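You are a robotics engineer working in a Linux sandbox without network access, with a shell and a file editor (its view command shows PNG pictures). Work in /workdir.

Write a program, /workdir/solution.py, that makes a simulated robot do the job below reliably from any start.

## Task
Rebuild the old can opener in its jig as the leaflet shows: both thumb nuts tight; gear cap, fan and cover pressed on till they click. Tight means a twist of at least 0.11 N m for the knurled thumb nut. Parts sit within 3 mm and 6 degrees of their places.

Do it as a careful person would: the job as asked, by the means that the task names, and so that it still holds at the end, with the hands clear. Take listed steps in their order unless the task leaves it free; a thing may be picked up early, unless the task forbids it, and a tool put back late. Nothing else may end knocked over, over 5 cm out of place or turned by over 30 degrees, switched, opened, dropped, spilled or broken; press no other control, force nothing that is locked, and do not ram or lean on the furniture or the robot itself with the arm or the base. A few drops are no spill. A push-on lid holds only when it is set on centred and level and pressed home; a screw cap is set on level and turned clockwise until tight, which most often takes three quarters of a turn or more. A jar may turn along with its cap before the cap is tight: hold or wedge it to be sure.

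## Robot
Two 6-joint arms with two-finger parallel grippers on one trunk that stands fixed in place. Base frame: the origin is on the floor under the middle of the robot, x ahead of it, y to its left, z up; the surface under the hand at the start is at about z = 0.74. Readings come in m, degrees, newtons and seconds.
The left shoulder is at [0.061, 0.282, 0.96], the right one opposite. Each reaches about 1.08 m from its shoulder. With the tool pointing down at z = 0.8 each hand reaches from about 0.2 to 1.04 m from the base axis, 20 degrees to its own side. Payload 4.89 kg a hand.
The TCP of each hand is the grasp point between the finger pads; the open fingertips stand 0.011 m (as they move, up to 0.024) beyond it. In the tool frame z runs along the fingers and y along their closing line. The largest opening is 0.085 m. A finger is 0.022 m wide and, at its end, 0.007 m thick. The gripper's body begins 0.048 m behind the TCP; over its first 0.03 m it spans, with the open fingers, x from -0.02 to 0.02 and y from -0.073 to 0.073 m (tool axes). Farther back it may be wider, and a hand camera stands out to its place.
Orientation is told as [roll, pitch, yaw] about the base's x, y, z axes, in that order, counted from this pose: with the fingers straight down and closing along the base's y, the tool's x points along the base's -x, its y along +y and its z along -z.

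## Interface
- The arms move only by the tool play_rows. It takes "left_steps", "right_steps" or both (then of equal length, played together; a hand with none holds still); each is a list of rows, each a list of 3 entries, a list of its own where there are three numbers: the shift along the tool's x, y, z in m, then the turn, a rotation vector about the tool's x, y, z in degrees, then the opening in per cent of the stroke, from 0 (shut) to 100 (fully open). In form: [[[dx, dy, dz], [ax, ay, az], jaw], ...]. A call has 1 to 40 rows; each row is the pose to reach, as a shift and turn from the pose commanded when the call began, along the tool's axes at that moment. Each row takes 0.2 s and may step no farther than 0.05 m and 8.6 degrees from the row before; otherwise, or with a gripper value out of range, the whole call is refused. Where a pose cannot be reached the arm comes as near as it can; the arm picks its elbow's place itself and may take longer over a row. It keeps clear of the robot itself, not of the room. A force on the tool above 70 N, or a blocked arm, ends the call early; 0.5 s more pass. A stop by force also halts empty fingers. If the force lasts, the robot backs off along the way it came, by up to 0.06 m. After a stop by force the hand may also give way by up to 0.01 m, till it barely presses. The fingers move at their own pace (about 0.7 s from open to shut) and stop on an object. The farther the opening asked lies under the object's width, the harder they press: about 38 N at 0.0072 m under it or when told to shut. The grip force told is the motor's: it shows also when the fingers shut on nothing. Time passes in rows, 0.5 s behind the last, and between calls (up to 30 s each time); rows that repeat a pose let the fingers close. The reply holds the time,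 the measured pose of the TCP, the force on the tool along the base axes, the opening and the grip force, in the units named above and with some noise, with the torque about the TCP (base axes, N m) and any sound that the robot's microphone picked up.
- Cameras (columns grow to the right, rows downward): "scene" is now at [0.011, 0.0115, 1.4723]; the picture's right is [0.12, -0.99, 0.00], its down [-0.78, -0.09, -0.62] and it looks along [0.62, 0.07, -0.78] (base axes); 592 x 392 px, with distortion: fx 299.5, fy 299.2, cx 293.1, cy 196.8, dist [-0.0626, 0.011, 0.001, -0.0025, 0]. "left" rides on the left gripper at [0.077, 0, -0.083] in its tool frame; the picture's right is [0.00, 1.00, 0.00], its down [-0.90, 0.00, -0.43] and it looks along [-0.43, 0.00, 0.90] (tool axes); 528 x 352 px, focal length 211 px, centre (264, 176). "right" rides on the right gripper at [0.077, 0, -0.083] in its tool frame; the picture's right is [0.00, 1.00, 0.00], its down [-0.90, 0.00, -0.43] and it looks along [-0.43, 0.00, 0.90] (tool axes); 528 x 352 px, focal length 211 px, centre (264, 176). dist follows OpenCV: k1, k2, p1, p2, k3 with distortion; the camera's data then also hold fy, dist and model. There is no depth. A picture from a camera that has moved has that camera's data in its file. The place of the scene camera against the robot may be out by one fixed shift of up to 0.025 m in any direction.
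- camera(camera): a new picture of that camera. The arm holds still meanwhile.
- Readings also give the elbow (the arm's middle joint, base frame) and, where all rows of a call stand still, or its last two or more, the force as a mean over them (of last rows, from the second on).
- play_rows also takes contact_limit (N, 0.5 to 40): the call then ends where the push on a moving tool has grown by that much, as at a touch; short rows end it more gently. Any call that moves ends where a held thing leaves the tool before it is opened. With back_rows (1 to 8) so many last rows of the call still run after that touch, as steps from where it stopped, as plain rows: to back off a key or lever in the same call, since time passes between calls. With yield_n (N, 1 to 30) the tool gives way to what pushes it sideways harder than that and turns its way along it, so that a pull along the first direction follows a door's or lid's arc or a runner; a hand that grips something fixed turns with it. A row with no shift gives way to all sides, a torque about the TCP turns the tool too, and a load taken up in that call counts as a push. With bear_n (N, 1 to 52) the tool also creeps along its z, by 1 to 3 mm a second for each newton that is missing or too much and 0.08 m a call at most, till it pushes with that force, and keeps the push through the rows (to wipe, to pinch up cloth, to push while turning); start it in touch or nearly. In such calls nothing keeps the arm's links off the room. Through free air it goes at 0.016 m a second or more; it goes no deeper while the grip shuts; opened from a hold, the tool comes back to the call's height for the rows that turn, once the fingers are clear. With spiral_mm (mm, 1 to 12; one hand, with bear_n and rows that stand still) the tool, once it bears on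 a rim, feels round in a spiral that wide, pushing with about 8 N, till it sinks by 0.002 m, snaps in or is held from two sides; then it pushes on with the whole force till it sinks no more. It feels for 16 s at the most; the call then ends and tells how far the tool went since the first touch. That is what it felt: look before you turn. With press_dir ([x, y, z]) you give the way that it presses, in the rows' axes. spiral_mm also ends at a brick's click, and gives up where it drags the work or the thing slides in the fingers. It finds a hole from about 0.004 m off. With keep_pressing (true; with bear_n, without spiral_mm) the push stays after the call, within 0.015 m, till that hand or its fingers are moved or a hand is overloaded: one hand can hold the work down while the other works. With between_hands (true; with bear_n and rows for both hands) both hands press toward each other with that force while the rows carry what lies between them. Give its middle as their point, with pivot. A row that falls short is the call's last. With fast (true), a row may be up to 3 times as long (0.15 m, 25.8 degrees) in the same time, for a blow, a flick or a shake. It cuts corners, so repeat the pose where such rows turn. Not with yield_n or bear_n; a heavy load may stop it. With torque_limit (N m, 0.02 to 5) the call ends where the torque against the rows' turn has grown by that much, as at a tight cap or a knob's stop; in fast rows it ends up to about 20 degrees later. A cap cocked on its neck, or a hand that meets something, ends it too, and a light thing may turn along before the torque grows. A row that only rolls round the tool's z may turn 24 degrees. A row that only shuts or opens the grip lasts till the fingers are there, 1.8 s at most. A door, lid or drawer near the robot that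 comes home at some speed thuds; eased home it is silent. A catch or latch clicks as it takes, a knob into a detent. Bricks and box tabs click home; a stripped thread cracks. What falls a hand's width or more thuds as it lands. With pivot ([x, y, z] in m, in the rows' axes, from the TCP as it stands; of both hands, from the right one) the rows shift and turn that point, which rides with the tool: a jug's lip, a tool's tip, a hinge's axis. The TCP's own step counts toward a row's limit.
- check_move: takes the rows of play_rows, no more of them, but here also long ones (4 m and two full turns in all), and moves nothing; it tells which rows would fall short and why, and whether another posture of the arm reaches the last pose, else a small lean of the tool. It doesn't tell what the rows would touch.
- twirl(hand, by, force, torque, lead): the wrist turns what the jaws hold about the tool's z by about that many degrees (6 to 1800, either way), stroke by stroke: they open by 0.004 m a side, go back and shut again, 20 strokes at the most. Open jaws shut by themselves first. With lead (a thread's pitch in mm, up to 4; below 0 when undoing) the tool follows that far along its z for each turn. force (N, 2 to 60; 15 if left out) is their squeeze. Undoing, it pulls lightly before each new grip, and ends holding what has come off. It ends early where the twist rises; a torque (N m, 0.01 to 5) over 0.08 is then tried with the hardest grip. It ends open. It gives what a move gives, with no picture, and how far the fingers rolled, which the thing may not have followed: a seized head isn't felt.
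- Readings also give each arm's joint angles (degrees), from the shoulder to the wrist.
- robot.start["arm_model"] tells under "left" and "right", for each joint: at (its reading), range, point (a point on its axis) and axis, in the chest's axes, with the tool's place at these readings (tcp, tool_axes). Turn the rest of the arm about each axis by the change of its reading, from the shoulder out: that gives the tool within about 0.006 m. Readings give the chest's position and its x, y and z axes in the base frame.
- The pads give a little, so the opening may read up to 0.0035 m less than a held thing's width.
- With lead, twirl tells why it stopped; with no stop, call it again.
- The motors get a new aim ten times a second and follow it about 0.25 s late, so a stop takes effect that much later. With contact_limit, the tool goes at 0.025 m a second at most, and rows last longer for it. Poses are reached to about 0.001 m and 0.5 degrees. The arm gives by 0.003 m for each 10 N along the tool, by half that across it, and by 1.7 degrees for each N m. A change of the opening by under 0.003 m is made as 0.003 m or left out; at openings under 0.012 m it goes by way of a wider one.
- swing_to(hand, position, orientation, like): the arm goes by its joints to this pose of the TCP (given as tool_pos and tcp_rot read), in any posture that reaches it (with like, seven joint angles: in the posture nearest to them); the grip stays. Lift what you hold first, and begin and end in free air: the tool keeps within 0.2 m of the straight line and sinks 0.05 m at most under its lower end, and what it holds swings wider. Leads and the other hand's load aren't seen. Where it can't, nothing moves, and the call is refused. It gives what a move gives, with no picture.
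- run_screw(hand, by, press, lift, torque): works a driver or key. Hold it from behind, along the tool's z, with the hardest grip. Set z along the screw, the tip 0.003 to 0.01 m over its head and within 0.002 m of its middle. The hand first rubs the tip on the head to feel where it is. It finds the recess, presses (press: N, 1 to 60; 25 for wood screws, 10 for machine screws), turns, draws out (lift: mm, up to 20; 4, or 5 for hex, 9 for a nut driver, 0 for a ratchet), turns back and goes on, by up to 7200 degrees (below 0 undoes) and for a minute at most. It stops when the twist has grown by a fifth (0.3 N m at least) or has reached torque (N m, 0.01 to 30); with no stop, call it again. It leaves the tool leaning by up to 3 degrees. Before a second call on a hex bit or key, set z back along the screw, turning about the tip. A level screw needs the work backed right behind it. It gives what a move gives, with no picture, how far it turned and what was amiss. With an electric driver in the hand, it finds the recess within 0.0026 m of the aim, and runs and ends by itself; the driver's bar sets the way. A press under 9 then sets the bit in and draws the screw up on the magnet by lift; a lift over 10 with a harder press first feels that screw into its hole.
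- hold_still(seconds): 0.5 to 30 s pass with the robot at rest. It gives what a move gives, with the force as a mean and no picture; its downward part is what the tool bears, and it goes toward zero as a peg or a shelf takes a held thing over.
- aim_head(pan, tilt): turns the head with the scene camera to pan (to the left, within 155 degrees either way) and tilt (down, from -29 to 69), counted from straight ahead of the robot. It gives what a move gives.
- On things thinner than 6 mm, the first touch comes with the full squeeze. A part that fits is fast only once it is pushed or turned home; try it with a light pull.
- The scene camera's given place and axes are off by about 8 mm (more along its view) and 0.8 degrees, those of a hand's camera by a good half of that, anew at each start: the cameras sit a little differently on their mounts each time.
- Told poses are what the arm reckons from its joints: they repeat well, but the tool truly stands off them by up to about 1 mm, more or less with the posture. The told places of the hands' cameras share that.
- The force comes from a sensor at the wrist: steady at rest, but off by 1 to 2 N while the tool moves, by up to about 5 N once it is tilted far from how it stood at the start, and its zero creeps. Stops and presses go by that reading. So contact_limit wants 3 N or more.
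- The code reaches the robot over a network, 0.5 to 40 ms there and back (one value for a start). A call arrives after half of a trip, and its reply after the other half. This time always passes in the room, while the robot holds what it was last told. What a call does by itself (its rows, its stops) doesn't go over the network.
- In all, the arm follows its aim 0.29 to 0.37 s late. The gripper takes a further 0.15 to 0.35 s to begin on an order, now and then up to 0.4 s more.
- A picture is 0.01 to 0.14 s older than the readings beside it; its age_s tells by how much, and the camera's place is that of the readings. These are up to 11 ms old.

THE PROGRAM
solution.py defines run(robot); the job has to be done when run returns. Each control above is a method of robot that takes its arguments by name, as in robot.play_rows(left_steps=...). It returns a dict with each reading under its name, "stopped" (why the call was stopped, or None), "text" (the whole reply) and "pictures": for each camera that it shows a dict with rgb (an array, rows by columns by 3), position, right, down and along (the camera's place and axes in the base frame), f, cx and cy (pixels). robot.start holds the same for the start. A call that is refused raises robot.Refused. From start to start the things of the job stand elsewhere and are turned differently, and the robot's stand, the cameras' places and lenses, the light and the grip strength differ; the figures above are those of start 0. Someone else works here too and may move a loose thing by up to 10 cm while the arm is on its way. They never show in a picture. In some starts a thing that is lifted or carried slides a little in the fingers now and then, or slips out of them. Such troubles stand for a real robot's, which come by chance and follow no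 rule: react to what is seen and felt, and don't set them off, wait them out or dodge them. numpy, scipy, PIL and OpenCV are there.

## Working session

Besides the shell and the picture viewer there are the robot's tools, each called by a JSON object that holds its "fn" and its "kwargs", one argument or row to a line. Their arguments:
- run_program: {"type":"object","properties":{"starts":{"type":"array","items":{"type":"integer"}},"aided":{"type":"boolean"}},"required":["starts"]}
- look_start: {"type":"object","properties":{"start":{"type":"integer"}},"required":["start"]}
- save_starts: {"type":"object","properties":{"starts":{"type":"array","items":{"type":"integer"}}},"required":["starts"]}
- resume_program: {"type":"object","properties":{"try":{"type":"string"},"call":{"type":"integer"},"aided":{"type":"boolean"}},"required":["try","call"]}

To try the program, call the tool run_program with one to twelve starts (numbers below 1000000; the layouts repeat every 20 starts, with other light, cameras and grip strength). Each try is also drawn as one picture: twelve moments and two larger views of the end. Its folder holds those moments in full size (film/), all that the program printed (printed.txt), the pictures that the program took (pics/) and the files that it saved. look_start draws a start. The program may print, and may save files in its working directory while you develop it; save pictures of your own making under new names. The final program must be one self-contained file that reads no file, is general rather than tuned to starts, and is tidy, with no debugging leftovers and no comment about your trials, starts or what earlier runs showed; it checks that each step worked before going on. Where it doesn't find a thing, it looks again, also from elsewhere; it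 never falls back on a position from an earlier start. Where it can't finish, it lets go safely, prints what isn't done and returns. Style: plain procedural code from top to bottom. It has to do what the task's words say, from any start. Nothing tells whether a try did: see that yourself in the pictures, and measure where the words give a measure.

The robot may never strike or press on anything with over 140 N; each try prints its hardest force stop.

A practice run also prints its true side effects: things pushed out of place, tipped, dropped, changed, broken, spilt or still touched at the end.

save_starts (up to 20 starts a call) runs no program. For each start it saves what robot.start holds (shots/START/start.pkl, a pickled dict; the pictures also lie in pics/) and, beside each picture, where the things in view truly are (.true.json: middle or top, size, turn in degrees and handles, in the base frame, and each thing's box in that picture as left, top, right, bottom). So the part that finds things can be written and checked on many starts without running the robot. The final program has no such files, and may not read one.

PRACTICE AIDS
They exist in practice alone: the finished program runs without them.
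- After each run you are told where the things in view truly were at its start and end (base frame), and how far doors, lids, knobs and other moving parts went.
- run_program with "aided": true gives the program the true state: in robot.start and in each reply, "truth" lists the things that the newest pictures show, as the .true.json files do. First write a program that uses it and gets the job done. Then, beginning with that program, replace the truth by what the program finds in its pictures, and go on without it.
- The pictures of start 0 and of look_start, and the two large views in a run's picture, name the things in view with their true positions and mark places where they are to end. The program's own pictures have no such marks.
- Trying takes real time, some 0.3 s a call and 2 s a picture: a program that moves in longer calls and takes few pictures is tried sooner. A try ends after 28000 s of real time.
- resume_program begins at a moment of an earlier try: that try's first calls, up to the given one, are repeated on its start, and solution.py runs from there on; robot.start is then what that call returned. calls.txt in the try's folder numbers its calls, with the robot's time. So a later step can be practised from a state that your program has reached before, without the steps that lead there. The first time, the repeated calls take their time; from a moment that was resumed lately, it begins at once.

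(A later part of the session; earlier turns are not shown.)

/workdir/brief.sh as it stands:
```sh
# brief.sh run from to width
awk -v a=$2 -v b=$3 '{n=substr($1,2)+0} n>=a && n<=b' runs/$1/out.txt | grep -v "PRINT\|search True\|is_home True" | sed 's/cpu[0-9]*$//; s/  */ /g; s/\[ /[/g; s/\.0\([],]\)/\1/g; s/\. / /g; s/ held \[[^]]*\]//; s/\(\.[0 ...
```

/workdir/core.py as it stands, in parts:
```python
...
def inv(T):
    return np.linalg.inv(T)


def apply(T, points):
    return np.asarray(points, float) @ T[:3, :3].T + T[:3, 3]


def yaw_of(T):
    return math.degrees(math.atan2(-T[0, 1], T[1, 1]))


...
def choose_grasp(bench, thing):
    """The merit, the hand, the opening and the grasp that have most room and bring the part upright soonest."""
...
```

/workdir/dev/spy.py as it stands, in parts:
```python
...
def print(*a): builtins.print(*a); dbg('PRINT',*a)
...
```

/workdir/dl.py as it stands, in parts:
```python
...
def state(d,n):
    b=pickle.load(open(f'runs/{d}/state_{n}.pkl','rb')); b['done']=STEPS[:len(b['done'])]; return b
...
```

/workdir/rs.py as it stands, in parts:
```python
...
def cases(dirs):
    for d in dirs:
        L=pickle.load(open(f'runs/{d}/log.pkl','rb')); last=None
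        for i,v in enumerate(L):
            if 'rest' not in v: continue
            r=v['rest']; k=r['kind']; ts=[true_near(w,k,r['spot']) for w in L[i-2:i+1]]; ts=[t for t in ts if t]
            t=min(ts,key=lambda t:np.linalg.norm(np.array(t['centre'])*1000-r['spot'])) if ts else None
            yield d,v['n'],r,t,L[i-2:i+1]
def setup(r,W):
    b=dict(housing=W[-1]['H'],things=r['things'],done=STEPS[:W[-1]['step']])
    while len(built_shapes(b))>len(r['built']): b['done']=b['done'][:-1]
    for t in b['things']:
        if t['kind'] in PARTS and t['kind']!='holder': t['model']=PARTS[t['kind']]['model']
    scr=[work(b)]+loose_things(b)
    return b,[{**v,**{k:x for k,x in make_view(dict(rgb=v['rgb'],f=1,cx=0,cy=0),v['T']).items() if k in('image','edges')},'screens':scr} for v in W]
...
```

View /workdir/v/a.png

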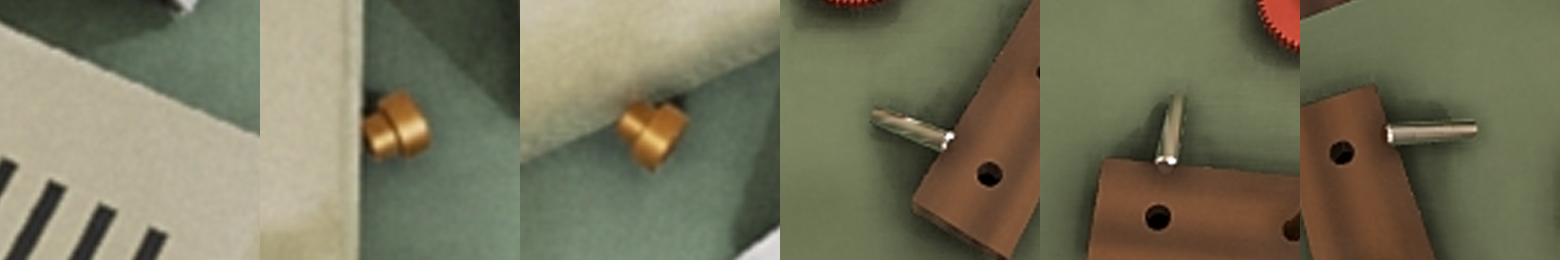

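```bash
cd /workdir && sh brief.sh 032_start110 0 900 150 | awk '/step 12/,0' | grep -v "insert TROUBLE\|insert foot\|HEARD" | sed 's/(\[[-0-9]*, [-0-9]*, 92\], 0),* *//' | cut -c1-135; cat > t41.py <<'E'
from rs import *
hands=state('030_start73',476)['hands']
for d,n,r,t,W in cases(['032_start101']):
    if n==141:
        b,V=setup(r,W); b['hands']=hands; th=r['result']; 
        print([(t['kind'],apply(inv(b['housing']),t['T'][:3,3]).round(),round(yaw_of(t['T']))) for t in b['things'] if t['kind']=='cover'])
        print(choose_grasp(b,th)[0], choose_grasp(dict(b,things=[t for t in b['things'] if t['kind']!='cover']),th)[0])
E
python3 t41.py
```

```text
#231 t442 === step 12 nut
#237 t453 pick nut right at [69.8 -186.2 0 ] yaw 0 lean 0 w 17.6 
#240 t460 DROP nut want 56 d 191 w 7
#246 t472 inspect nut spot [70 -186 8.] -> m1.7 [74 -184 5.] tilt 0 TRUE [([-145, -453, 5], 0), ([74, -185, 5], 0)] 
#252 t483 pick nut right at [74.2 -184.3 0 ] yaw 0 lean 0 w 18.0 
#255 t489 DROP nut want 37 d 190 w 8
#261 t502 inspect nut spot [74 -184 8.] -> m1.7 [81 -181 5.] tilt 0 TRUE [([-145, -453, 5], 0), ([81, -181, 5], 0)] 
#267 t512 pick nut right at [81.1 -181.1 0 ] yaw 0 lean 0 w 18.0 
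#275 t527 === step 13 nut
#281 t538 pick nut right at [-144.2 -452.5 0 ] yaw 0 lean -0 w 18.0 
#289 t555 === step 14 fan
#296 t570 pick fan left at [136.3 96.2 0 ] yaw -0 lean 0 w 36.4 
#299 t578 DROP fan want 106 d 0 w 28
#305 t590 inspect fan spot [136 96 7.] -> None TRUE [([-0, 1, 98], 0)] 
#311 t604 inspect fan spot [-0 0 7.] -> None TRUE [([-0, 1, 98], 0)] 
#336 t659 inspect fan spot [3 -12 78.] -> None TRUE [([-0, 1, 98], 0)] 
#342 t690 inspect fan spot [36 -39 32.] -> None TRUE [([-0, 1, 98], 0)] 
#349 t723 inspect fan spot [132 99 13.] -> None TRUE [([-0, 1, 98], 0)] 
#355 t738 inspect fan spot [120 165 5.] -> None TRUE [([-0, 1, 98], 0)] 
#381 t777 inspect fan spot [6 12 78.] -> None TRUE [([-0, 1, 98], 0)] 
#387 t799 inspect fan spot [33 39 44.] -> None TRUE [([-0, 1, 98], 0)] 
#394 t822 inspect fan spot [72 -189 5.] -> None TRUE [([-0, 1, 98], 0)] 
#401 t839 inspect fan spot [120 60 44.] -> None TRUE [([-0, 1, 98], 0)] 
#426 t877 inspect fan spot [213 -102 58.] -> None TRUE [([-0, 1, 98], 0)] 
#432 t905 inspect fan spot [225 -114 44.] -> None TRUE [([-0, 1, 98], 0)] 
#438 t928 inspect fan spot [189 -87 78.] -> None TRUE [([-0, 1, 98], 0)] 
#444 t946 inspect fan spot [240 -138 78.] -> None TRUE [([-0, 1, 98], 0)] 
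#444 t946 search False 
#453 t977 pick fan right at [-0.1 0.0 91 ] yaw 0 lean 0 w 36.4 
#456 t983 DROP fan want 41 d 0 w 28
#463 t999 inspect fan spot [-0 0 98.] -> None TRUE [([-0, 1, 98], 0)] 
#488 t1052 inspect fan spot [3 -12 78.] -> None TRUE [([-0, 1, 98], 0)] 
#495 t1076 inspect fan spot [120 165 5.] -> None TRUE [([-0, 1, 98], 0)] 
#501 t1090 inspect fan spot [132 99 13.] -> None TRUE [([-0, 1, 98], 0)] 
#507 t1104 inspect fan spot [72 327 5.] -> None TRUE [([-0, 1, 98], 0)] 
#533 t1144 inspect fan spot [3 21 58.] -> None TRUE [([-0, 1, 98], 0)] 
#539 t1167 inspect fan spot [39 42 32.] -> None TRUE [([-0, 1, 98], 0)] 
#546 t1190 inspect fan spot [72 -189 5.] -> None TRUE [([-0, 1, 98], 0)] 
#553 t1206 inspect fan spot [120 60 44.] -> None TRUE [([-0, 1, 98], 0)] 
#578 t1244 inspect fan spot [213 -102 58.] -> None TRUE [([-0, 1, 98], 0)] 
#584 t1273 inspect fan spot [225 -114 44.] -> None TRUE [([-0, 1, 98], 0)] 
#590 t1296 inspect fan spot [189 -87 78.] -> None TRUE [([-0, 1, 98], 0)] 
#596 t1315 inspect fan spot [240 -138 78.] -> None TRUE [([-0, 1, 98], 0)] 
#620 t1367 inspect fan spot [66 -438 22.] -> None TRUE [([-0, 1, 98], 0)] 
#620 t1367 search False 
#629 t1391 pick fan right at [0.1 -0.0 91 ] yaw -0 lean -0 w 36.0 
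#632 t1397 DROP fan want 44 d 1 w 28
#638 t1410 inspect fan spot [0 -0 98.] -> None TRUE [([-0, 1, 98], 0)] 
#663 t1457 inspect fan spot [3 12 78.] -> None TRUE [([-0, 1, 98], 0)] 
#669 t1483 inspect fan spot [39 42 32.] -> None TRUE [([-0, 1, 98], 0)] 
#676 t1521 inspect fan spot [72 -189 5.] -> None TRUE [([-0, 1, 98], 0)] 
#683 t1538 inspect fan spot [114 51 58.] -> None TRUE [([-0, 1, 98], 0)] 
#707 t1575 inspect fan spot [132 99 13.] -> None TRUE [([-0, 1, 98], 0)] 
#713 t1589 inspect fan spot [120 165 5.] -> None TRUE [([-0, 1, 98], 0)] 
#719 t1604 inspect fan spot [72 327 5.] -> None TRUE [([-0, 1, 98], 0)] 
#726 t1620 inspect fan spot [39 -45 13.] -> None TRUE [([-0, 1, 98], 0)] 
#750 t1673 inspect fan spot [66 -438 22.] -> None TRUE [([-0, 1, 98], 0)] 
#756 t1702 inspect fan spot [60 -420 44.] -> None TRUE [([-0, 1, 98], 0)] 
#762 t1730 inspect fan spot [213 -114 58.] -> None TRUE [([-0, 1, 98], 0)] 
#768 t1763 inspect fan spot [-81 -471 22.] -> None TRUE [([-0, 1, 98], 0)] 
#794 t1817 inspect fan spot [213 -102 58.] -> None TRUE [([-0, 1, 98], 0)] 
#794 t1817 search False 
#803 t1846 pick fan right at [-0.3 0.1 91 ] yaw 0 lean -0 w 36.8 
#813 t1864 press True z 112.8 
#816 t1868 === step 15 switch
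#822 t1878 pick switch right at [170 -174.6 -0 ] yaw -7 lean 0 w 28.0 
#830 t1896 === step 16 weight
#836 t1906 pick weight right at [140.1 -25.3 0 ] yaw 1 lean 0 w 76.0 
[('cover', array([274., 138.,   0.]), 0)]
-inf -56.639910379688374
```

```bash
cd /workdir && wc -l src/* && cat src/35_room.py src/60_find.py
```

```text
   32 src/10_head.py
  106 src/20_shapes.py
  142 src/30_geom.py
   90 src/35_room.py
  132 src/40_arm.py
  156 src/50_eye.py
   37 src/55_cal.py
  363 src/60_find.py
  233 src/70_hold.py
  167 src/80_fit.py
   47 src/90_run.py
 1505 total
def gripper_points(width):
    """Points on the underside of the gripper and its camera, in the tool frame."""
    tip, inner = tip_depth(width), width / 2
    outline = [(inner, tip, 11), (inner + 7, tip, 11), (inner + 13.5, tip - 6, 11), (inner + 33, tip - 47, 14),
               (max(inner + 33, 68), -70, 14)]
    points = []
    for a, b in zip(outline, outline[1:]):
        for y, z, half in np.linspace(a, b, 5):
            points += [(x, side * y, z) for x in np.linspace(-half, half, 5) for side in (-1, 1)]
    points += [(x, side * (inner + y), tip - 44) for x in (-20, 20) for y in (0, 7, 14) for side in (-1, 1)]
    points += [(x, y, -48) for x in (-20, 0, 20) for y in range(-30, 31, 15)]
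    points += [(x, y, -66) for x in range(-56, 105, 16) for y in range(-32, 33, 16)]
    points += [(x, y, -130) for x in (-60, 0, 60, 104) for y in (-60, 0, 60)]
    return np.array(points, float)


def gap(points, things, undercut=False):
    """For each row of points its least distance from the things; unless undercut, they are solid down to the table."""
    least = np.full(points.shape[:-1], 99.0)
    for thing in things:
        p = apply(inv(thing["T"]), points)
        for s in thing["model"]:
            x, y = abs(p[..., 0] - s["x"]), abs(p[..., 1] - s["y"])
            if s["round"]:
                aside = np.hypot(x, y) - s["a"]
            else:
                x, y = x - s["a"], y - s["b"]
                aside = np.hypot(np.maximum(x, 0), np.maximum(y, 0)) + np.minimum(np.maximum(x, y), 0)
            above = np.maximum(p[..., 2] - s["z1"], s["z0"] - p[..., 2]) if undercut else p[..., 2] - s["z1"]
            outside = np.hypot(np.maximum(aside, 0), np.maximum(above, 0))
            least = np.minimum(least, outside + np.minimum(np.maximum(aside, above), 0))
    return least.min(-1)


def seat_of(bench, task, height=None):
    """The pose of a step's part when it is home, or with its foot at another height."""
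    return bench["housing"] @ pose(task["x"], task["y"], height or task["seat"], task["yaw"])


def built_shapes(bench):
    """The shapes of the parts that are in, in the housing's frame."""
    shapes = []
    for task in bench["done"]:
        for s in PARTS[task["kind"]]["model"]:
            x, y, z = apply(pose(task["x"], task["y"], task["seat"], task["yaw"]), [s["x"], s["y"], 0])
            a, b = (s["b"], s["a"]) if task["yaw"] else (s["a"], s["b"])
            shapes.append(dict(s, x=x, y=y, a=a, b=b, z0=s["z0"] + z, z1=s["z1"] + z))
    return shapes


def loose_things(bench, but=None):
    return [thing for thing in bench["things"] if thing["sure"] and thing is not but]


def work(bench):
    """The jig and the housing with all that is in it."""
    return dict(T=bench["housing"], model=JIG + FITTINGS + built_shapes(bench))


def obstacles(bench, but=None):
    return [work(bench), dict(T=bench["housing"], model=LEAFLET + TAP_KIT + WALLS)] + loose_things(bench, but)


def wrist_joints(hand, T):
    """Where the wrist's joints are with the tool at T, or None if that is beyond the arm's reach or roll."""
    centre = T[:3, 3] - 242 * T[:3, 2]
    dx, dy, _ = centre - hand["shoulder"]
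    azimuth = math.atan2(dy, dx) + hand["side"] * math.asin(134 / max(134, math.hypot(dx, dy)))
    normal = np.array([-math.sin(azimuth), math.cos(azimuth), 0])
    forward = np.cross(T[:3, 2], normal)
    middle = centre - 100 * forward / np.linalg.norm(forward)
    first = middle + hand["side"] * 127 * normal
    roll = math.degrees(math.atan2(forward @ T[:3, 1], -forward @ T[:3, 0]))
    if 158 < np.linalg.norm(first - hand["shoulder"]) < 800 and first[0] > 173 and abs(roll) < 160:
        return np.array([centre, middle, first])
    return None


def arm_fits(hand, poses, things):
    """For each pose of the tool, whether the arm reaches it and stays off the table and the things."""
    joints = [wrist_joints(hand, T) for T in poses]
    joints = np.array([np.zeros((3, 3)) if j is None else j for j in joints])
    return (joints[..., 2].min(1) > TABLE + 72) & (gap(joints, things) > 68)


def can_reach(hand, poses, things, lift=40.0):
    """For each pose of the tool, whether the arm fits there and can lift straight up from it."""
    return arm_fits(hand, poses, things) & arm_fits(hand, [raised(T, lift) for T in poses], things)


# ---------------------------------------------------------------- finding the parts

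def mat_colour(views, housing):
    points = apply(housing, [(x, side * y, 0) for x in range(-90, 200, 10) for y in range(160, 350, 10)
                             for side in (-1, 1)])
    return np.median(np.vstack([sample(v["image"], pixels(v, points[in_sight(v, points)])) for v in views]), 0)


def likeness(view, colour):
    """How well each pixel matches a colour."""
    red, green, blue = np.moveaxis(np.log((view["image"] + 8) / (view["mat"] + 8)), -1, 0)
    tint = np.stack([red - green, blue - green, (red + green + blue) / 3], -1)
    off = (tint - COLOURS[colour][:3]) / COLOURS[colour][3:]
    return np.exp(-0.5 * (off ** 2).sum(-1)).astype(np.float32)


def change(view, earlier):
    """How much each pixel differs from an earlier picture that was taken from the same place."""
    now, then = np.log(view["image"] + 12), np.log(earlier["image"] + 12)
    now -= np.median((now - then).reshape(-1, 3), 0)
    near = np.ones((3, 3), np.uint8)
    beyond = np.maximum(now - cv2.dilate(then, near), cv2.erode(then, near) - now).max(2)
    return np.clip(beyond / 0.12 - 0.2, 0, 1)


def occupied(bench):
    """The things among which no part that is looked for can be."""
    return [dict(T=bench["housing"], model=built_shapes(bench) + LEAFLET + TAP_KIT)] + loose_things(bench)


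def spots(bench, views, hints, size, heights):
    """The places where the hints of several pictures agree best on a patch of that size, at one of the heights."""
    x, y = np.meshgrid(np.arange(-330, 420, 3.0), np.arange(-540, 570, 3.0))
    found = []
    for height in heights:
        grid = apply(bench["housing"], np.stack([x, y, np.full(x.shape, height)], -1))
        votes, weights = np.zeros(x.shape), np.full(x.shape, 0.2)
        for view, hint in zip(views, hints):
            distance = np.linalg.norm(grid - view["T"][:3, 3], axis=2)
            seen = distance < 520
            seen[seen] = in_sight(view, grid[seen], 3.0)
            weight = (300 / distance[seen]) ** 2
            votes[seen] += weight * sample(hint, pixels(view, grid[seen]))
            weights[seen] += weight
        votes = (votes / weights) ** 2
        patch = gaussian_filter(votes, 0.18 * size) - gaussian_filter(votes, 0.36 * size)
        peaks = (patch == maximum_filter(patch, 5)) & (patch > 0.0005)
        peaks[peaks] = gap(grid[peaks][:, None], occupied(bench)) > 1.0
        found += zip(patch[peaks], grid[peaks])
    best = []
    for _, spot in sorted(found, key=lambda f: -f[0]):
        if len(best) < 60 and all(np.linalg.norm((spot - other)[:2]) > 15 for other in best):
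            best.append(spot)
    return best


def colour_share(views, kind, T):
    """How much of the part's outline in the pictures is filled with its colour."""
    shares = []
    for view in views:
        uv = visible_edges(view, PARTS[kind]["model"], T)[1]
        inside = np.zeros(view["image"].shape[:2], np.uint8)
        if len(uv) > 2:
            cv2.fillConvexPoly(inside, cv2.convexHull(np.rint(uv).astype(np.int32)), 1)
        patch = dict(view, image=view["image"][inside > 0])
        shares.append(likeness(patch, PARTS[kind]["colour"]).mean() if inside.any() else 0.0)
    return float(np.mean(shares))


def new_thing(kind, T, sure=True):
    return dict(kind=kind, model=PARTS[kind]["model"], T=T, sure=sure)


def core_points(kind, T):
    """Points well inside a part, to tell whether it would run into another."""
    points = hull(PARTS[kind]["model"][:1])
    return apply(T, points.mean(0) + np.vstack([0.6 * (points - points.mean(0)), np.zeros(3)]))


def standing(bench, views, kind, spot):
    """A part that stands on the table with its mark near the spot, and how well it fits the pictures; or None."""
    spec = PARTS[kind]
    size, model = spec["size"], spec["model"]
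    views = [v for v in views if in_sight(v, spot[None], 4.0)[0]]
    views = sorted(views, key=lambda v: np.linalg.norm(v["T"][:3, 3] - spot))[:4]
    if len(views) < (2 if size < 60 else 1):
        return None
    yaws = [0] if spec["round"] else np.arange(0, 360 if kind in ("stator", "holder") else 180, min(9, 300 / size))
    poses = [pose(*spot[:2], TABLE, yaw) @ pose(-spec["mark"][0]) for yaw in yaws]
    T = seek(views[:3], model, poses, lattice(3 + 0.6 * size, 1 + size / 40), 2 + size / 10)[0]
    rises = (0, 3) if gap(T[None, :3, 3], [work(bench)]) < 6 else (0,)
    T = seek(views, model, turned(T, [0] if spec["round"] else (-2, 0, 2)), lattice(2 + size / 10, 1.0, rises))[0]
    T = fit(views, model, T, (3, 3, 0, 0, 0, 0 if spec["round"] else 3), (2.5, 1.5))
    score = seek(views, model, [T], step=2.0)[1]
    return dict(new_thing(kind, T), merit=score + 0.5 * colour_share(views, kind, T)) if score > 0.55 else None


def first_of(bench, kind):
    """A loose part of that kind; one whose place is in doubt comes first."""
    return min((thing for thing in bench["things"] if thing["kind"] == kind), key=lambda thing: thing["sure"])


def forget(bench, thing):
    bench["things"] = [other for other in bench["things"] if other is not thing]


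def fill_holder(bench):
    """Notes the shaft and the pin as standing in their slots of the holder."""
    holder = first_of(bench, "holder")
    holder["model"] = holder["model"][:1]
    for thing in bench["things"]:
        if "slot" in thing and holder["sure"]:
            thing.update(T=holder["T"] @ pose(thing["slot"], 0, 4), sure=True)


def take_stock(bench, views):
    """Finds the parts on the table, the large ones first. Those that are not seen are noted as unsure."""
    wanted = [task["kind"] for task in STEPS] + ["holder"]
    fixed = dict(T=bench["housing"], model=[box(66, 133, 0, 100)] + LEAFLET + TAP_KIT)
    screens = [dict(T=bench["housing"], model=[box(56, 134, 0, 36)] + LEAFLET + TAP_KIT)]
    views = [dict(view, screens=screens) for view in views]
    for group in (["cover"], ["holder"], ["stator"], ["gear"], ["idler"], ["weight"], ["bridge"], ["fan"], ["rotor"],
                  ["switch", "cap"], ["bush", "nut", "spacer"]):
        guesses = []
        for kind in group:
            spec = PARTS[kind]
            hints = [likeness(view, spec["colour"]) for view in views]
            free = [spot for spot in spots(bench, views, hints, spec["size"], spec["mark"][2:])
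                    if gap(np.array([[*spot[:2], TABLE]]), [fixed] + bench["things"]) > 0]
            count = 16 if spec["round"] else 8 if spec["size"] < 60 else 2
            guesses += [standing(bench, views, kind, spot) for spot in free[:count]]
        for thing in sorted(filter(None, guesses), key=lambda t: -t["merit"]):
            kind = thing["kind"]
            if kind in wanted and gap(core_points(kind, thing["T"]), [fixed] + bench["things"]) > 0:
                wanted.remove(kind)
                bench["things"].append(thing)
                screens += [thing] * (PARTS[kind]["size"] > 20)
    unseen = {kind: new_thing(kind, bench["housing"] @ pose(-150), False) for kind in wanted}
    for kind, shape in zip(("shaft", "pin"), PARTS["holder"]["model"][2:]):
        unseen[kind]["slot"] = shape["x"]
    bench["things"] += [dict(unseen[kind]) for kind in wanted]
    fill_holder(bench)


def rough_poses(views, kind, spot, things):
    """The likeliest poses of a part near the spot, at most one for each way of resting and each quarter turn."""
    spec = PARTS[kind]
    points = hull(spec["model"])
    length, around = spec["length"], spot[:2] + lattice(12, 4)[:, :2]
    levels = [0] + [h for h in range(6, 100, 9) if gap(np.insert(around, 2, TABLE + h - 5, 1), things) < 0]
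    shifts = lattice(min(15 + length / 3, 60), float(np.clip(length / 35, 1.5, 4)), (-3, 0, 3) if levels[1:] else (0,))
    found = []
    for tilt in TILTS.get(kind, [0, 90] + [180] * (not spec["two_ended"])):
        P = shifted([0, 0, 0], [0, tilt, 0]) @ shifted(-spec["mark"])
        P = raised(P, TABLE - apply(P, points)[:, 2].min())
        whole = 180 if spec["two_ended"] or kind in ("cover", "switch") and tilt != 90 else 360
        swing = abs(math.sin(math.radians(tilt))) + 1e-9 if spec["round"] else 1.0
        yaws = np.arange(0, whole, np.clip(380 / length, 4, 15) / swing)
        for sector in np.array_split(yaws, min(len(yaws), whole // 90)):
            poses = [pose(*spot[:2], level, yaw) @ P for level in levels for yaw in sector]
            found.append(seek([dict(v, screens=[]) for v in views], spec["model"], poses, shifts, 2 + length / 20, 80))
    return [T for T, _ in sorted(found, key=lambda guess: -guess[1])[:7]]


def fitted_poses(bench, views, kind, spot):
    """Poses in which a part may rest near the spot, on the table or on other things, each with how well it fits."""
    spec, things = PARTS[kind], obstacles(bench)
    model, mark, length = spec["model"], spec["mark"], spec["length"]
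    near = [cv2.dilate(likeness(view, spec["colour"]), np.ones((7, 7), np.uint8)) for view in views]
    tinted = [dict(view, edges=view["edges"] * np.clip(3 * n, 0.3, 1)[..., None]) for view, n in zip(views, near)]
    rough = rough_poses(tinted, kind, spot, things)
    if length > 60:
        rough = [seek(views, model, turned(T, (-2, -1, 0, 1, 2)), lattice(length // 17, 1.0))[0] for T in rough]
    leaning = [rocked(tinted, kind, T) for T in rough if gap(apply(T, hull(model)) * [1, 1, 0], things) < 3]
    seat = seat_of(bench, steps_left(bench)[0])
    seated = [seat] * int(kind == steps_left(bench)[0]["kind"] and np.linalg.norm((apply(seat, mark) - spot)[:2]) < 20)
    taken = occupied(bench) + [dict(T=bench["housing"], model=STUDS)] * (kind in SLENDER)
    guesses = []
    for T, give in [(T, 0) for T in rough + seated] + [(T, 3) for T in rough + leaning]:
        T = levelled(kind, fit(views, model, T, (2, 2, 2, give, give, 3), frame=shifted(apply(T, mark))))
        T = fit(views, model, T, (2, 2, 0, 0, 0, 3), (1.5, 1.2), shifted(apply(T, mark)))
        if gap(apply(T, mark)[None], taken) > 1.5 and colour_share(views, kind, T) > spec["share"]:
            guesses.append((T, (closeness(views, model, T) - 0.3 - 0.03 * give).sum()))
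    return guesses


def resting(bench, views, kind, spot):
    """A part that rests near the spot in any way, with how truly it matches the pictures; or None."""
    model, mark = PARTS[kind]["model"], PARTS[kind]["mark"]
    guesses = fitted_poses(bench, views, kind, spot)
    if not guesses:
        return None
    place = apply(max(guesses, key=lambda guess: guess[1])[0], mark)
    if np.linalg.norm((place - spot)[:2]) > 12:
        guesses += fitted_poses(bench, views, kind, place)
    T = max(guesses, key=lambda guess: guess[1])[0]
    merit = seek(views, model, [T], step=2.0)[1] + closeness(views, model, T).mean()
    return dict(new_thing(kind, T), merit=merit) if merit > 1.06 else None


def rocked(views, kind, T):
    """Rocks and shifts a pose, by less and less, to where it fits the pictures best."""
    model, mark, length = (PARTS[kind][key] for key in ("model", "mark", "length"))
    for by in (12, 12, 8, 8, 5, 3, 3):
        poses = [about(apply(T, mark), turn) @ T for turn in lattice(by, by, (-by / 2, 0, by / 2))]
        pitch = max(0.7, by * length / 400)
        T = seek(views, model, poses, lattice(3 * pitch, pitch, pitch * np.arange(-4, 5, 2)), 2 + length / 20, 80)[0]
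    return T


def levelled(kind, T):
    """A measured pose, set square and onto the table where it is nearly so. A round part has its y axis level."""
    spec = PARTS[kind]
    axis = T[:3, 2]
    if spec["round"]:
        angles = np.degrees([math.atan2(axis[1], axis[0]), 0, math.acos(np.clip(axis[2], -1, 1))])
    else:
        angles = Rotation.from_matrix(T[:3, :3]).as_euler("ZXY", degrees=True)
    slight = np.clip(280 / spec["length"], 2, 8)
    angles[1:] -= [off * (abs(off) < slight) for off in wrap(angles[1:], 90)]
    turn = Rotation.from_euler("ZXY", angles, degrees=True).as_rotvec(degrees=True)
    T = shifted(apply(T, spec["mark"]), turn) @ shifted(-spec["mark"])
    above = apply(T, hull(spec["model"]))[:, 2].min() - TABLE
    return raised(T, -above) if above < 2.5 else T


# ---------------------------------------------------------------- looking about

def guess_housing(view):
    """Where the scene camera sees something of the housing's colour and size in front of the robot."""
    x, y = np.meshgrid(np.arange(450, 900, 4.0), np.arange(-300, 400, 4.0), indexing="ij")
    top = sample(view["image"], pixels(view, np.stack([x, y, np.full(x.shape, TABLE + 30)], -1)))
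    inner = np.zeros((35, 67), np.float32)
    inner[4:-4, 5:-5] = 1
    match = cv2.filter2D(top @ np.float32([1, 1, -1.3]), -1, inner / inner.sum() - (1 - inner) / (1 - inner).sum())
    best = np.argmax(match * (x < 800) * (y < 250))
    return pose(x.flat[best], y.flat[best], TABLE)


def survey(bench, hand, aside=0.0):
    """Pictures of the hand's half of the bench."""
    take_turn(bench, hand)
    hand["jaw"] = STROKE
    views = []
    for x, y, lean in ((120, 100, 0), (120, 100, -20), (120, 290, -20), (120, 310, 0), (20, 360, 0), (-40, 100, 0),
                       (-200, 100, 0), (-200, 320, 0), (-90, 330, 0)):
        T = pose(*bench["origin"]) @ tool(x + aside, (y + aside) * hand["side"], TABLE + 200, 0, lean)
        if views:
            go(hand, aloft(bench, hand, T))
        else:
            travel(bench, hand, T)
        views.append(look(hand))
    return views


def get_bearings(bench, hand):
    """Finds the housing with the hand's camera, calibrates that camera on it and surveys the hand's half."""
    take_turn(bench, hand)
    for x, y in ((0, 0), (-60, 0), (0, 90), (0, -90)):
        guess = bench["housing"] @ pose(x, y)
        travel(bench, hand, guess @ tool(20, 0, 170))
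        views = [look(hand)]
        T, score = seek(views, HOUSING, turned(guess, (-4, -2, 0, 2, 4)), lattice(64, 2), 6)
        if score > 0.4:
            break
    else:
        raise Trouble("the housing is not to be seen")
    bench["housing"] = fit(views, HOUSING, T, (9, 9, 0, 0, 0, 3))
    bench["origin"] = bench["housing"][:2, 3]
    for x, y, z, yaw in ((35, 0, 125, 0), (25, 35, 135, 60), (25, -35, 135, -60)):
        go(hand, pose(*bench["origin"]) @ tool(x, y, TABLE + z, yaw))
        views.append(look(hand))
    wide = survey(bench, hand)
    bench["housing"], residual = calibrate(hand, views + [wide[k] for k in (0, 5, 6)], bench["housing"])
    if residual > 0.8:
        raise Trouble(f"the {hand['name']} camera cannot be calibrated")
    for view in wide:
        view["T"] = view["tool"] @ hand["mount"]
    hand["mat"] = mat_colour(views + wide, bench["housing"])
    hand["first_views"] = [dict(view, mat=hand["mat"]) for view in wide]


def measure_housing(bench, view):
    """Follows the housing, which has some play in its jig."""
    model = HOUSING + built_shapes(bench)
    T, score = seek([view], model, turned(bench["housing"], (-1, 0, 1)), lattice(4, 0.5), 4)
    if score > 0.3:
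        bench["housing"] = fit([view], model, T, (1, 1, 0, 0, 0, 1), (2, 1.5, 1.2))


def hands_by_side(bench, point):
    return sorted(bench["hands"], key=lambda hand: -hand["side"] * (point[1] - bench["housing"][1, 3]))


def inspect(bench, kind, spot):
    """Looks at a spot from three sides; the part of that kind that rests there, or None."""
    hand = hands_by_side(bench, spot)[0]
    take_turn(bench, hand)
    hand["jaw"] = STROKE
    screens = [work(bench)] + loose_things(bench)
    views = []
    for yaw in (-65, 0, 65):
        over = pose(min(spot[0], bench["housing"][0, 3] + 180), spot[1], spot[2], yaw) @ tool(10, 0, 70)
        travel(bench, hand, aloft(bench, hand, over))
        views.append(dict(look(hand), screens=screens))
    return resting(bench, views, kind, spot)


def flipped(kind, T):
    """The pose of a two-ended part, with its ends exchanged."""
    return T @ shifted([0, 0, PARTS[kind]["model"][0]["z1"]], [0, 180, 0])


def likely_spots(bench, lost):
    """Where to look for a part: where it stood or was lost, where the bench has changed, then from other viewpoints."""
    spec = PARTS[lost["kind"]]
    last = apply(lost["T"], spec["mark"])
    known = [last]
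    if "fallen" in lost and np.linalg.norm((lost["fallen"] - last)[:2]) > 25:
        known.append(np.append(lost["fallen"][:2], last[2]))
    yield from known
    for aside in (0.0, -45.0):
        for hand in hands_by_side(bench, last):
            views = survey(bench, hand, aside)
            hints = [likeness(view, spec["colour"]) for view in views]
            if not aside:
                hints = [(0.3 + 0.7 * hint) * change(view, first)
                         for hint, view, first in zip(hints, views, hand["first_views"])]
            views = [dict(view, screens=[dict(T=bench["housing"], model=LEAFLET + TAP_KIT)]) for view in views]
            yield from spots(bench, views, hints, spec["size"], (5, 13, 22, 32, 44, 58, 78))[:4]


def search(bench, lost):
    """Finds a part again. It looks further while what it has is a poor likeness, or was reached for in vain."""
    kind = lost["kind"]
    if "slot" in lost:
        for thing in bench["things"]:
            thing["sure"] &= "slot" not in thing
        search(bench, first_of(bench, "holder"))
        fill_holder(bench)
        del lost["slot"]
    lost["sure"] = False
    bench["searched"].add(kind)
    mark, places = PARTS[kind]["mark"], lost.setdefault("places", [])
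    last, found = apply(lost["T"], mark), None
    for count, spot in enumerate(likely_spots(bench, lost)):
        thing = inspect(bench, kind, spot)
        if thing:
            thing["merit"] -= 0.1 * sum(np.linalg.norm(apply(thing["T"], mark) - place) < 25 for place in places)
            found = max(found or thing, thing, key=lambda guess: guess["merit"])
        if found and found["merit"] > 1.27 - 0.025 * count:
            break
    if not found:
        return False
    places.append(apply(found["T"], mark))
    # Where the ends look alike, the head is the end that points as before, or the way that the part has toppled.
    heading = lost["T"][:3, 2].round(1) + (places[-1] - last) * [0.002, 0.002, 0]
    if PARTS[kind]["two_ended"] and found["T"][:3, 2] @ heading < -0.001:
        found["T"] = flipped(kind, found["T"])
    lost.update(found)
    return True
```

```bash
cd /workdir && cat src/70_hold.py
```

```text
# ---------------------------------------------------------------- picking up and putting down

def slant_of(held):
    """The lean of the tool at which the part in its fingers would stand upright."""
    return math.degrees(math.atan2(held[0, 2], -held[2, 2]))


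def resting_lean(held):
    """The lean for putting a held part down: upright if the gripper allows, else on its side, else on its head."""
    slant = slant_of(held)
    leans = [slant - math.copysign(turn, slant) for turn in (0, 90, 180)]
    return next((lean for lean in leans if -36 < lean < 56), 0.0)


def slopes(thing):
    """The turns by which a part may be taken as off the level, as when it rests on the edge of something."""
    spec, T = PARTS[thing["kind"]], thing["T"]
    ups = [[0, 0, 1] - T[2, 1] * T[:3, 1]] + [T[:3, 2] * np.sign(T[2, 2])] * int(0.8 < abs(T[2, 2]) < 0.9999)
    turns = [Rotation.align_vectors([up], [[0, 0, 1]])[0].as_rotvec(degrees=True) for up in ups]
    return [about(apply(T, spec["mark"]), turn) for turn in turns]


def grasps(thing, slope):
    """The ways to take a part, each as the tool's pose, the part's pose in the tool's frame and the width gripped."""
    spec, T = PARTS[thing["kind"]], inv(slope) @ thing["T"]
    upright, free = T[2, 2] > 0.99, spec["round"] and abs(T[2, 2]) > 0.99
    poses = turned(T, range(0, 360, 10) if free else (0, 180) if upright and thing["kind"] != "stator" else (0,))
    floor = apply(thing["T"], hull(spec["model"]))[:, 2].min()
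    ways = []
    for height, width in [(spec["low"], spec["width"])] if upright else spec["bellies"]:
        tip = tip_depth(width)
        fingers = [(x, side * (width / 2 + y), tip - z) for x in (-11, 0, 11) for side in (-1, 1) for y in (2, 7)
                   for z in (0, 6, 12, 20, 30)]
        for P, back in itertools.product(poses, [0] if free else [0, 180]):
            yaw = wrap(yaw_of(P) + back)
            for lean in (0, -12, 12, -24, 24) if upright else (-35, -20, 0, 20, 40, 55):
                if upright:
                    tips = apply(P, [spec["aside"], 0, height + 11 * abs(math.sin(math.radians(lean)))])
                    G = slope @ tool(*tips, yaw, lean) @ shifted([0, 0, -tip])
                else:
                    shift = [6 * free * np.sign(lean), 0, 4 - tip]
                    G = slope @ tool(*apply(P, [0, 0, height]), yaw, lean) @ shifted(shift)
                G = backed(G, max(0.0, floor - 0.5 - apply(G, fingers)[:, 2].min()))
                clear = upright or gap(apply(G, fingers), [thing], undercut=True) > 0.3
                if clear and abs(yaw) < 170 and -36 < lean_of(G) < 56:
                    ways.append((G, inv(G) @ slope @ P, width))
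    return ways


def choose_grasp(bench, thing):
    """The merit, the hand, the opening and the grasp that have most room and bring the part upright soonest."""
    ways, others = [way for slope in slopes(thing) for way in grasps(thing, slope)], obstacles(bench, thing)
    poses, widths = [G for G, _, _ in ways], np.array([width for _, _, width in ways])
    cost = np.array([abs(yaw_of(G)) / 40 + 20 * (abs(lean_of(G)) > 1) + abs(lean_of(G)) / 6
                     + abs(wrap(slant_of(held) - resting_lean(held))) / 2 for G, held, _ in ways])
    for tried in thing.get("tried", []):
        cost += [15 * (apart(G, tried) < 15 and np.linalg.norm(turn_of(inv(G) @ tried)) < 35) for G in poses]
    hands = [(hand, can_reach(hand, poses, others)) for hand in bench["hands"]]
    best = (-np.inf, None, None, None)
    for spare, penalty in ((11, 0), (5, 4)):
        points = {width: gripper_points(min(STROKE, width + spare)) for width in set(widths)}
        room = gap(np.array([apply(raised(G, 2.5), points[width]) for G, _, width in ways]), others)
        for hand, reached in hands:
            across = -hand["side"] * (thing["T"][1, 3] - bench["housing"][1, 3])
            merit = np.minimum(room, 12) - 10 * np.maximum(3 - room, 0) - cost - penalty - across / 60
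            merit[(room < 0.5) | ~reached] = -np.inf
            if across < 200 and merit.max() > best[0]:
                best = (merit.max(), hand, min(STROKE, widths[merit.argmax()] + spare), ways[merit.argmax()])
    return best


def draw_out(bench, thing):
    """Drags a part that the fingers cannot get round toward open room, with the shut fingertips resting on it."""
    others, points = obstacles(bench, thing), apply(thing["T"], hull(thing["model"]))
    hand = hands_by_side(bench, points[0])[0]
    fingers = np.array([apply(raised(G, 2.5), gripper_points(width + 11)[::3])
                        for G, _, width in grasps(thing, slopes(thing)[0]) if abs(lean_of(G)) < 9])
    pulls = [pose(yaw=yaw)[:3, 0] * length for length in (15, 35) for yaw in range(0, 360, 30)]
    pull = max(pulls, key=lambda p: gap(fingers + p, others).max() + 5 * min(0, *gap(
        points + np.linspace(0.3, 1, 4)[:, None, None] * p + [0, 0, 3], others)))
    tips, poses = gripper_points(0), []
    for T in (tool(0, 0, 0, yaw, lean) for lean in (0, 25, -25, 45) for yaw in range(-150, 151, 30)):
        poses.append(shifted(summit(points) + summit(-apply(T, tips))) @ T)
    room = gap(np.array([apply(T, tips) + k * pull for T in poses for k in (0, 1)]).reshape(len(poses), -1, 3), others)
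    merit = np.where(can_reach(hand, poses, others) & (room > 1), np.minimum(room, 8), -np.inf)
    thing["sure"] = False
    if not np.isfinite(merit.max()):
        raise Trouble(f"there is no room to take the {thing['kind']}")
    take_turn(bench, hand)
    hand["jaw"] = 0.0
    travel(bench, hand, aloft(bench, hand, poses[merit.argmax()]))
    go(hand, raised(poses[merit.argmax()], 10), pace=4, contact_limit=5)
    sink(hand, 14)
    go(hand, shifted(pull) @ hand["pose"], pace=3, bear_n=4, contact_limit=15)
    thing["T"] = shifted(pull) @ thing["T"]


def watch(bench, hand, thing, held, hover):
    """Brings the hand over a part, looking till two looks agree on where it is; the part's pose."""
    kind, model, T = thing["kind"], thing["model"], thing["T"]
    screens = [work(bench)] + loose_things(bench)
    spins = not (PARTS[kind]["round"] and abs(T[2, 2]) > 0.99)
    views, span = [], max(6, PARTS[kind]["size"] * 0.12)
    for _ in range(5):
        views.append(dict(look(hand), screens=screens))
        seen, score = seek(views[-1:], model, turned(T, (-3, 0, 3) if spins else (0,)), lattice(span, 0.75))
        if score < 0.42:
            raise Trouble(f"the {kind} is not where it was")
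        seen = fit(views[-1:], model, seen, (2, 2, 0, 0, 0, 2 * spins))
        if len(views) > 1 and np.linalg.norm((seen - T)[:2, 3]) < 2.0:
            T = fit(views[-2:], model, seen, (2, 2, 0.7, 0, 0, 2 * spins))
            return raised(T, seen[2, 3] - T[2, 3])
        T = seen
        go(hand, backed(T @ inv(held), hover))
    raise Trouble(f"the {kind} does not lie still")


def pick(bench, thing, loose=True):
    """Takes hold of a part; the hand that holds it."""
    kind, model = thing["kind"], thing["model"]
    _, hand, opening, grasp = choose_grasp(bench, thing)
    if not grasp:
        draw_out(bench, thing)
        raise Trouble(f"the {kind} had to be drawn out of a corner")
    G, held, width = grasp
    take_turn(bench, hand)
    if kind == "cover":
        hand["jaw"] = STROKE
        travel(bench, hand, aloft(bench, hand, bench["housing"] @ tool(30, 0, 150)))
        measure_housing(bench, dict(look(hand), screens=[thing]))
    hand["jaw"] = opening
    hover = apply(G @ held, hull(model))[:, 2].max() + 18 - apply(G, gripper_points(opening))[:, 2].min()
    thing.update(T=G @ held, sure=False, tried=thing.get("tried", []) + [G])
    travel(bench, hand, aloft(bench, hand, backed(G, hover)))
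    if loose:
        thing["T"] = watch(bench, hand, thing, held, hover)
    else:
        go(hand, backed(G, hover))
    G = thing["T"] @ inv(held)
    if apart(hand["pose"], backed(G, hover)) > 10:
        raise Trouble(f"the arm does not reach the {kind}")
    go(hand, backed(G, hover - 10), G, pace=4, contact_limit=5)
    if hand["pose"][2, 3] > G[2, 3] + 2.5:
        go(hand, G, pace=1.5, contact_limit=5)
    if hand["pose"][2, 3] > G[2, 3] + 2.5:
        raise Trouble(f"the fingers met something beside the {kind}")
    set_jaw(hand, width - 10)
    if abs(hand["width"] - width) > 3.5:
        set_jaw(hand, opening)
        raise Trouble(f"the fingers missed the {kind}")
    held[[0, 2], 3] = (inv(hand["pose"]) @ thing["T"])[[0, 2], 3]
    hand["load"] = dict(kind=kind, model=model, held=held, width=width, origin=thing["T"])
    forget(bench, thing)
    return hand


def check_hold(hand, view, closely):
    """Measures whether the part has slid between the fingers; closely, also a slight slide or a swing."""
    load, frame = hand["load"], view["tool"]
    model, T, square = load["model"], frame @ load["held"], not PARTS[load["kind"]]["round"]
    tip, swung = tip_depth(load["width"]), closely and load["kind"] in SLENDER
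    pads = frame @ shifted([0, 0, tip - 5])
    poses = [pads @ shifted([0, 0, 0], [0, turn, 0]) @ inv(pads) @ T for turn in (range(-21, 22, 3) if swung else [0])]
    slides = np.arange(-3, np.clip(tip - apply(load["held"], hull(model))[:, 2].min(), 6, 20), 0.5)
    slid = seek([view], model, poses, slides[:, None] * frame[:3, 2], 1.0)[0]
    slid = fit([view], model, slid, (0, square, 1, 0, swung, square), (1.5, 1.2), pads)
    steady = fit([view], model, T, (0.1 * square, square, 0.1, 0, 0, square), (2, 1.2), pads)
    gain = closeness([view], model, slid).mean() - closeness([view], model, steady).mean()
    load["held"] = inv(frame) @ (slid if gain > 0.08 and (closely or apart(slid, steady) > 2.7) else steady)


def let_go(hand, opening):
    hand["load"] = None
    set_jaw(hand, opening)


def put_down(bench, hand):
    """Sets the held part on a free piece of the table: upright if the gripper allows, else handy for the next grasp."""
    load, others = hand["load"], obstacles(bench)
    points, lean = hand_points(hand), resting_lean(load["held"])
    poses, merit = [], []
    for yaw in range(-135, 136, 45):
        T = tool(0, 0, 0, yaw, lean)
        T = raised(T, -apply(T, points)[:, 2].min())
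        for x in range(-240, 161, 40):
            for y in range(0, 361, 40):
                poses.append(bench["housing"] @ pose(x, y * hand["side"]) @ T)
                merit.append(-abs(yaw) / 20 - math.hypot(x + 160, y - 200) / 15)
    fitting = can_reach(hand, poses, others, 125)
    around = gap(np.array([apply(T @ load["held"], hull(load["model"])) for T in poses]), others)
    room = gap(np.array([apply(T, points[::2]) for T in poses]), others)
    merit = np.where(fitting & (room > 10), merit + np.minimum(around, 70) + np.minimum(room, 25), -np.inf)
    if (poses[0] @ load["held"])[2, 2] < 0.9:
        order = np.argsort(-merit)
        merit[order[50:]] = -np.inf
        for k in order[:50]:
            merit[k] += max(-99, choose_grasp(bench, new_thing(load["kind"], poses[k] @ load["held"]))[0])
    while np.isfinite(merit.max()):
        T = poses[merit.argmax()]
        travel(bench, hand, aloft(bench, hand, T))
        go(hand, raised(T, 14), pace=4, contact_limit=8)
        if not hand["stopped"]:
            break
        merit[[apart(T, other) < 70 for other in poses]] = -np.inf
    else:
        raise Trouble(f"there is no room to put the {load['kind']} down")
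    settle(hand, raised(T, 14))
    for _ in range(2):
        if hand["pose"][2, 3] > T[2, 3] + 1.5:
            sink(hand, hand["pose"][2, 3] - T[2, 3] + 4)
    bench["things"].append(new_thing(load["kind"], hand["pose"] @ load["held"], False))
    let_go(hand, load["width"] + 4)
    set_jaw(hand, load["width"] + 12)


def lift_clear(bench, hand):
    if apply(hand["pose"], hand_points(hand))[:, 2].min() < TABLE + CLEARANCE - 10:
        go(hand, *rise(bench, hand))


def free_hands(bench):
    """Puts down what a hand still holds, or notes that it has lost it, and lifts both hands clear."""
    for hand in bench["hands"]:
        if has_lost(hand):
            thing = new_thing(hand["load"]["kind"], hand["load"]["origin"], False)
            bench["things"].append(dict(thing, fallen=hand["pose"][:3, 3]))
            hand["load"] = None
        lift_clear(bench, hand)
        if hand["load"]:
            put_down(bench, hand)
            lift_clear(bench, hand)
```

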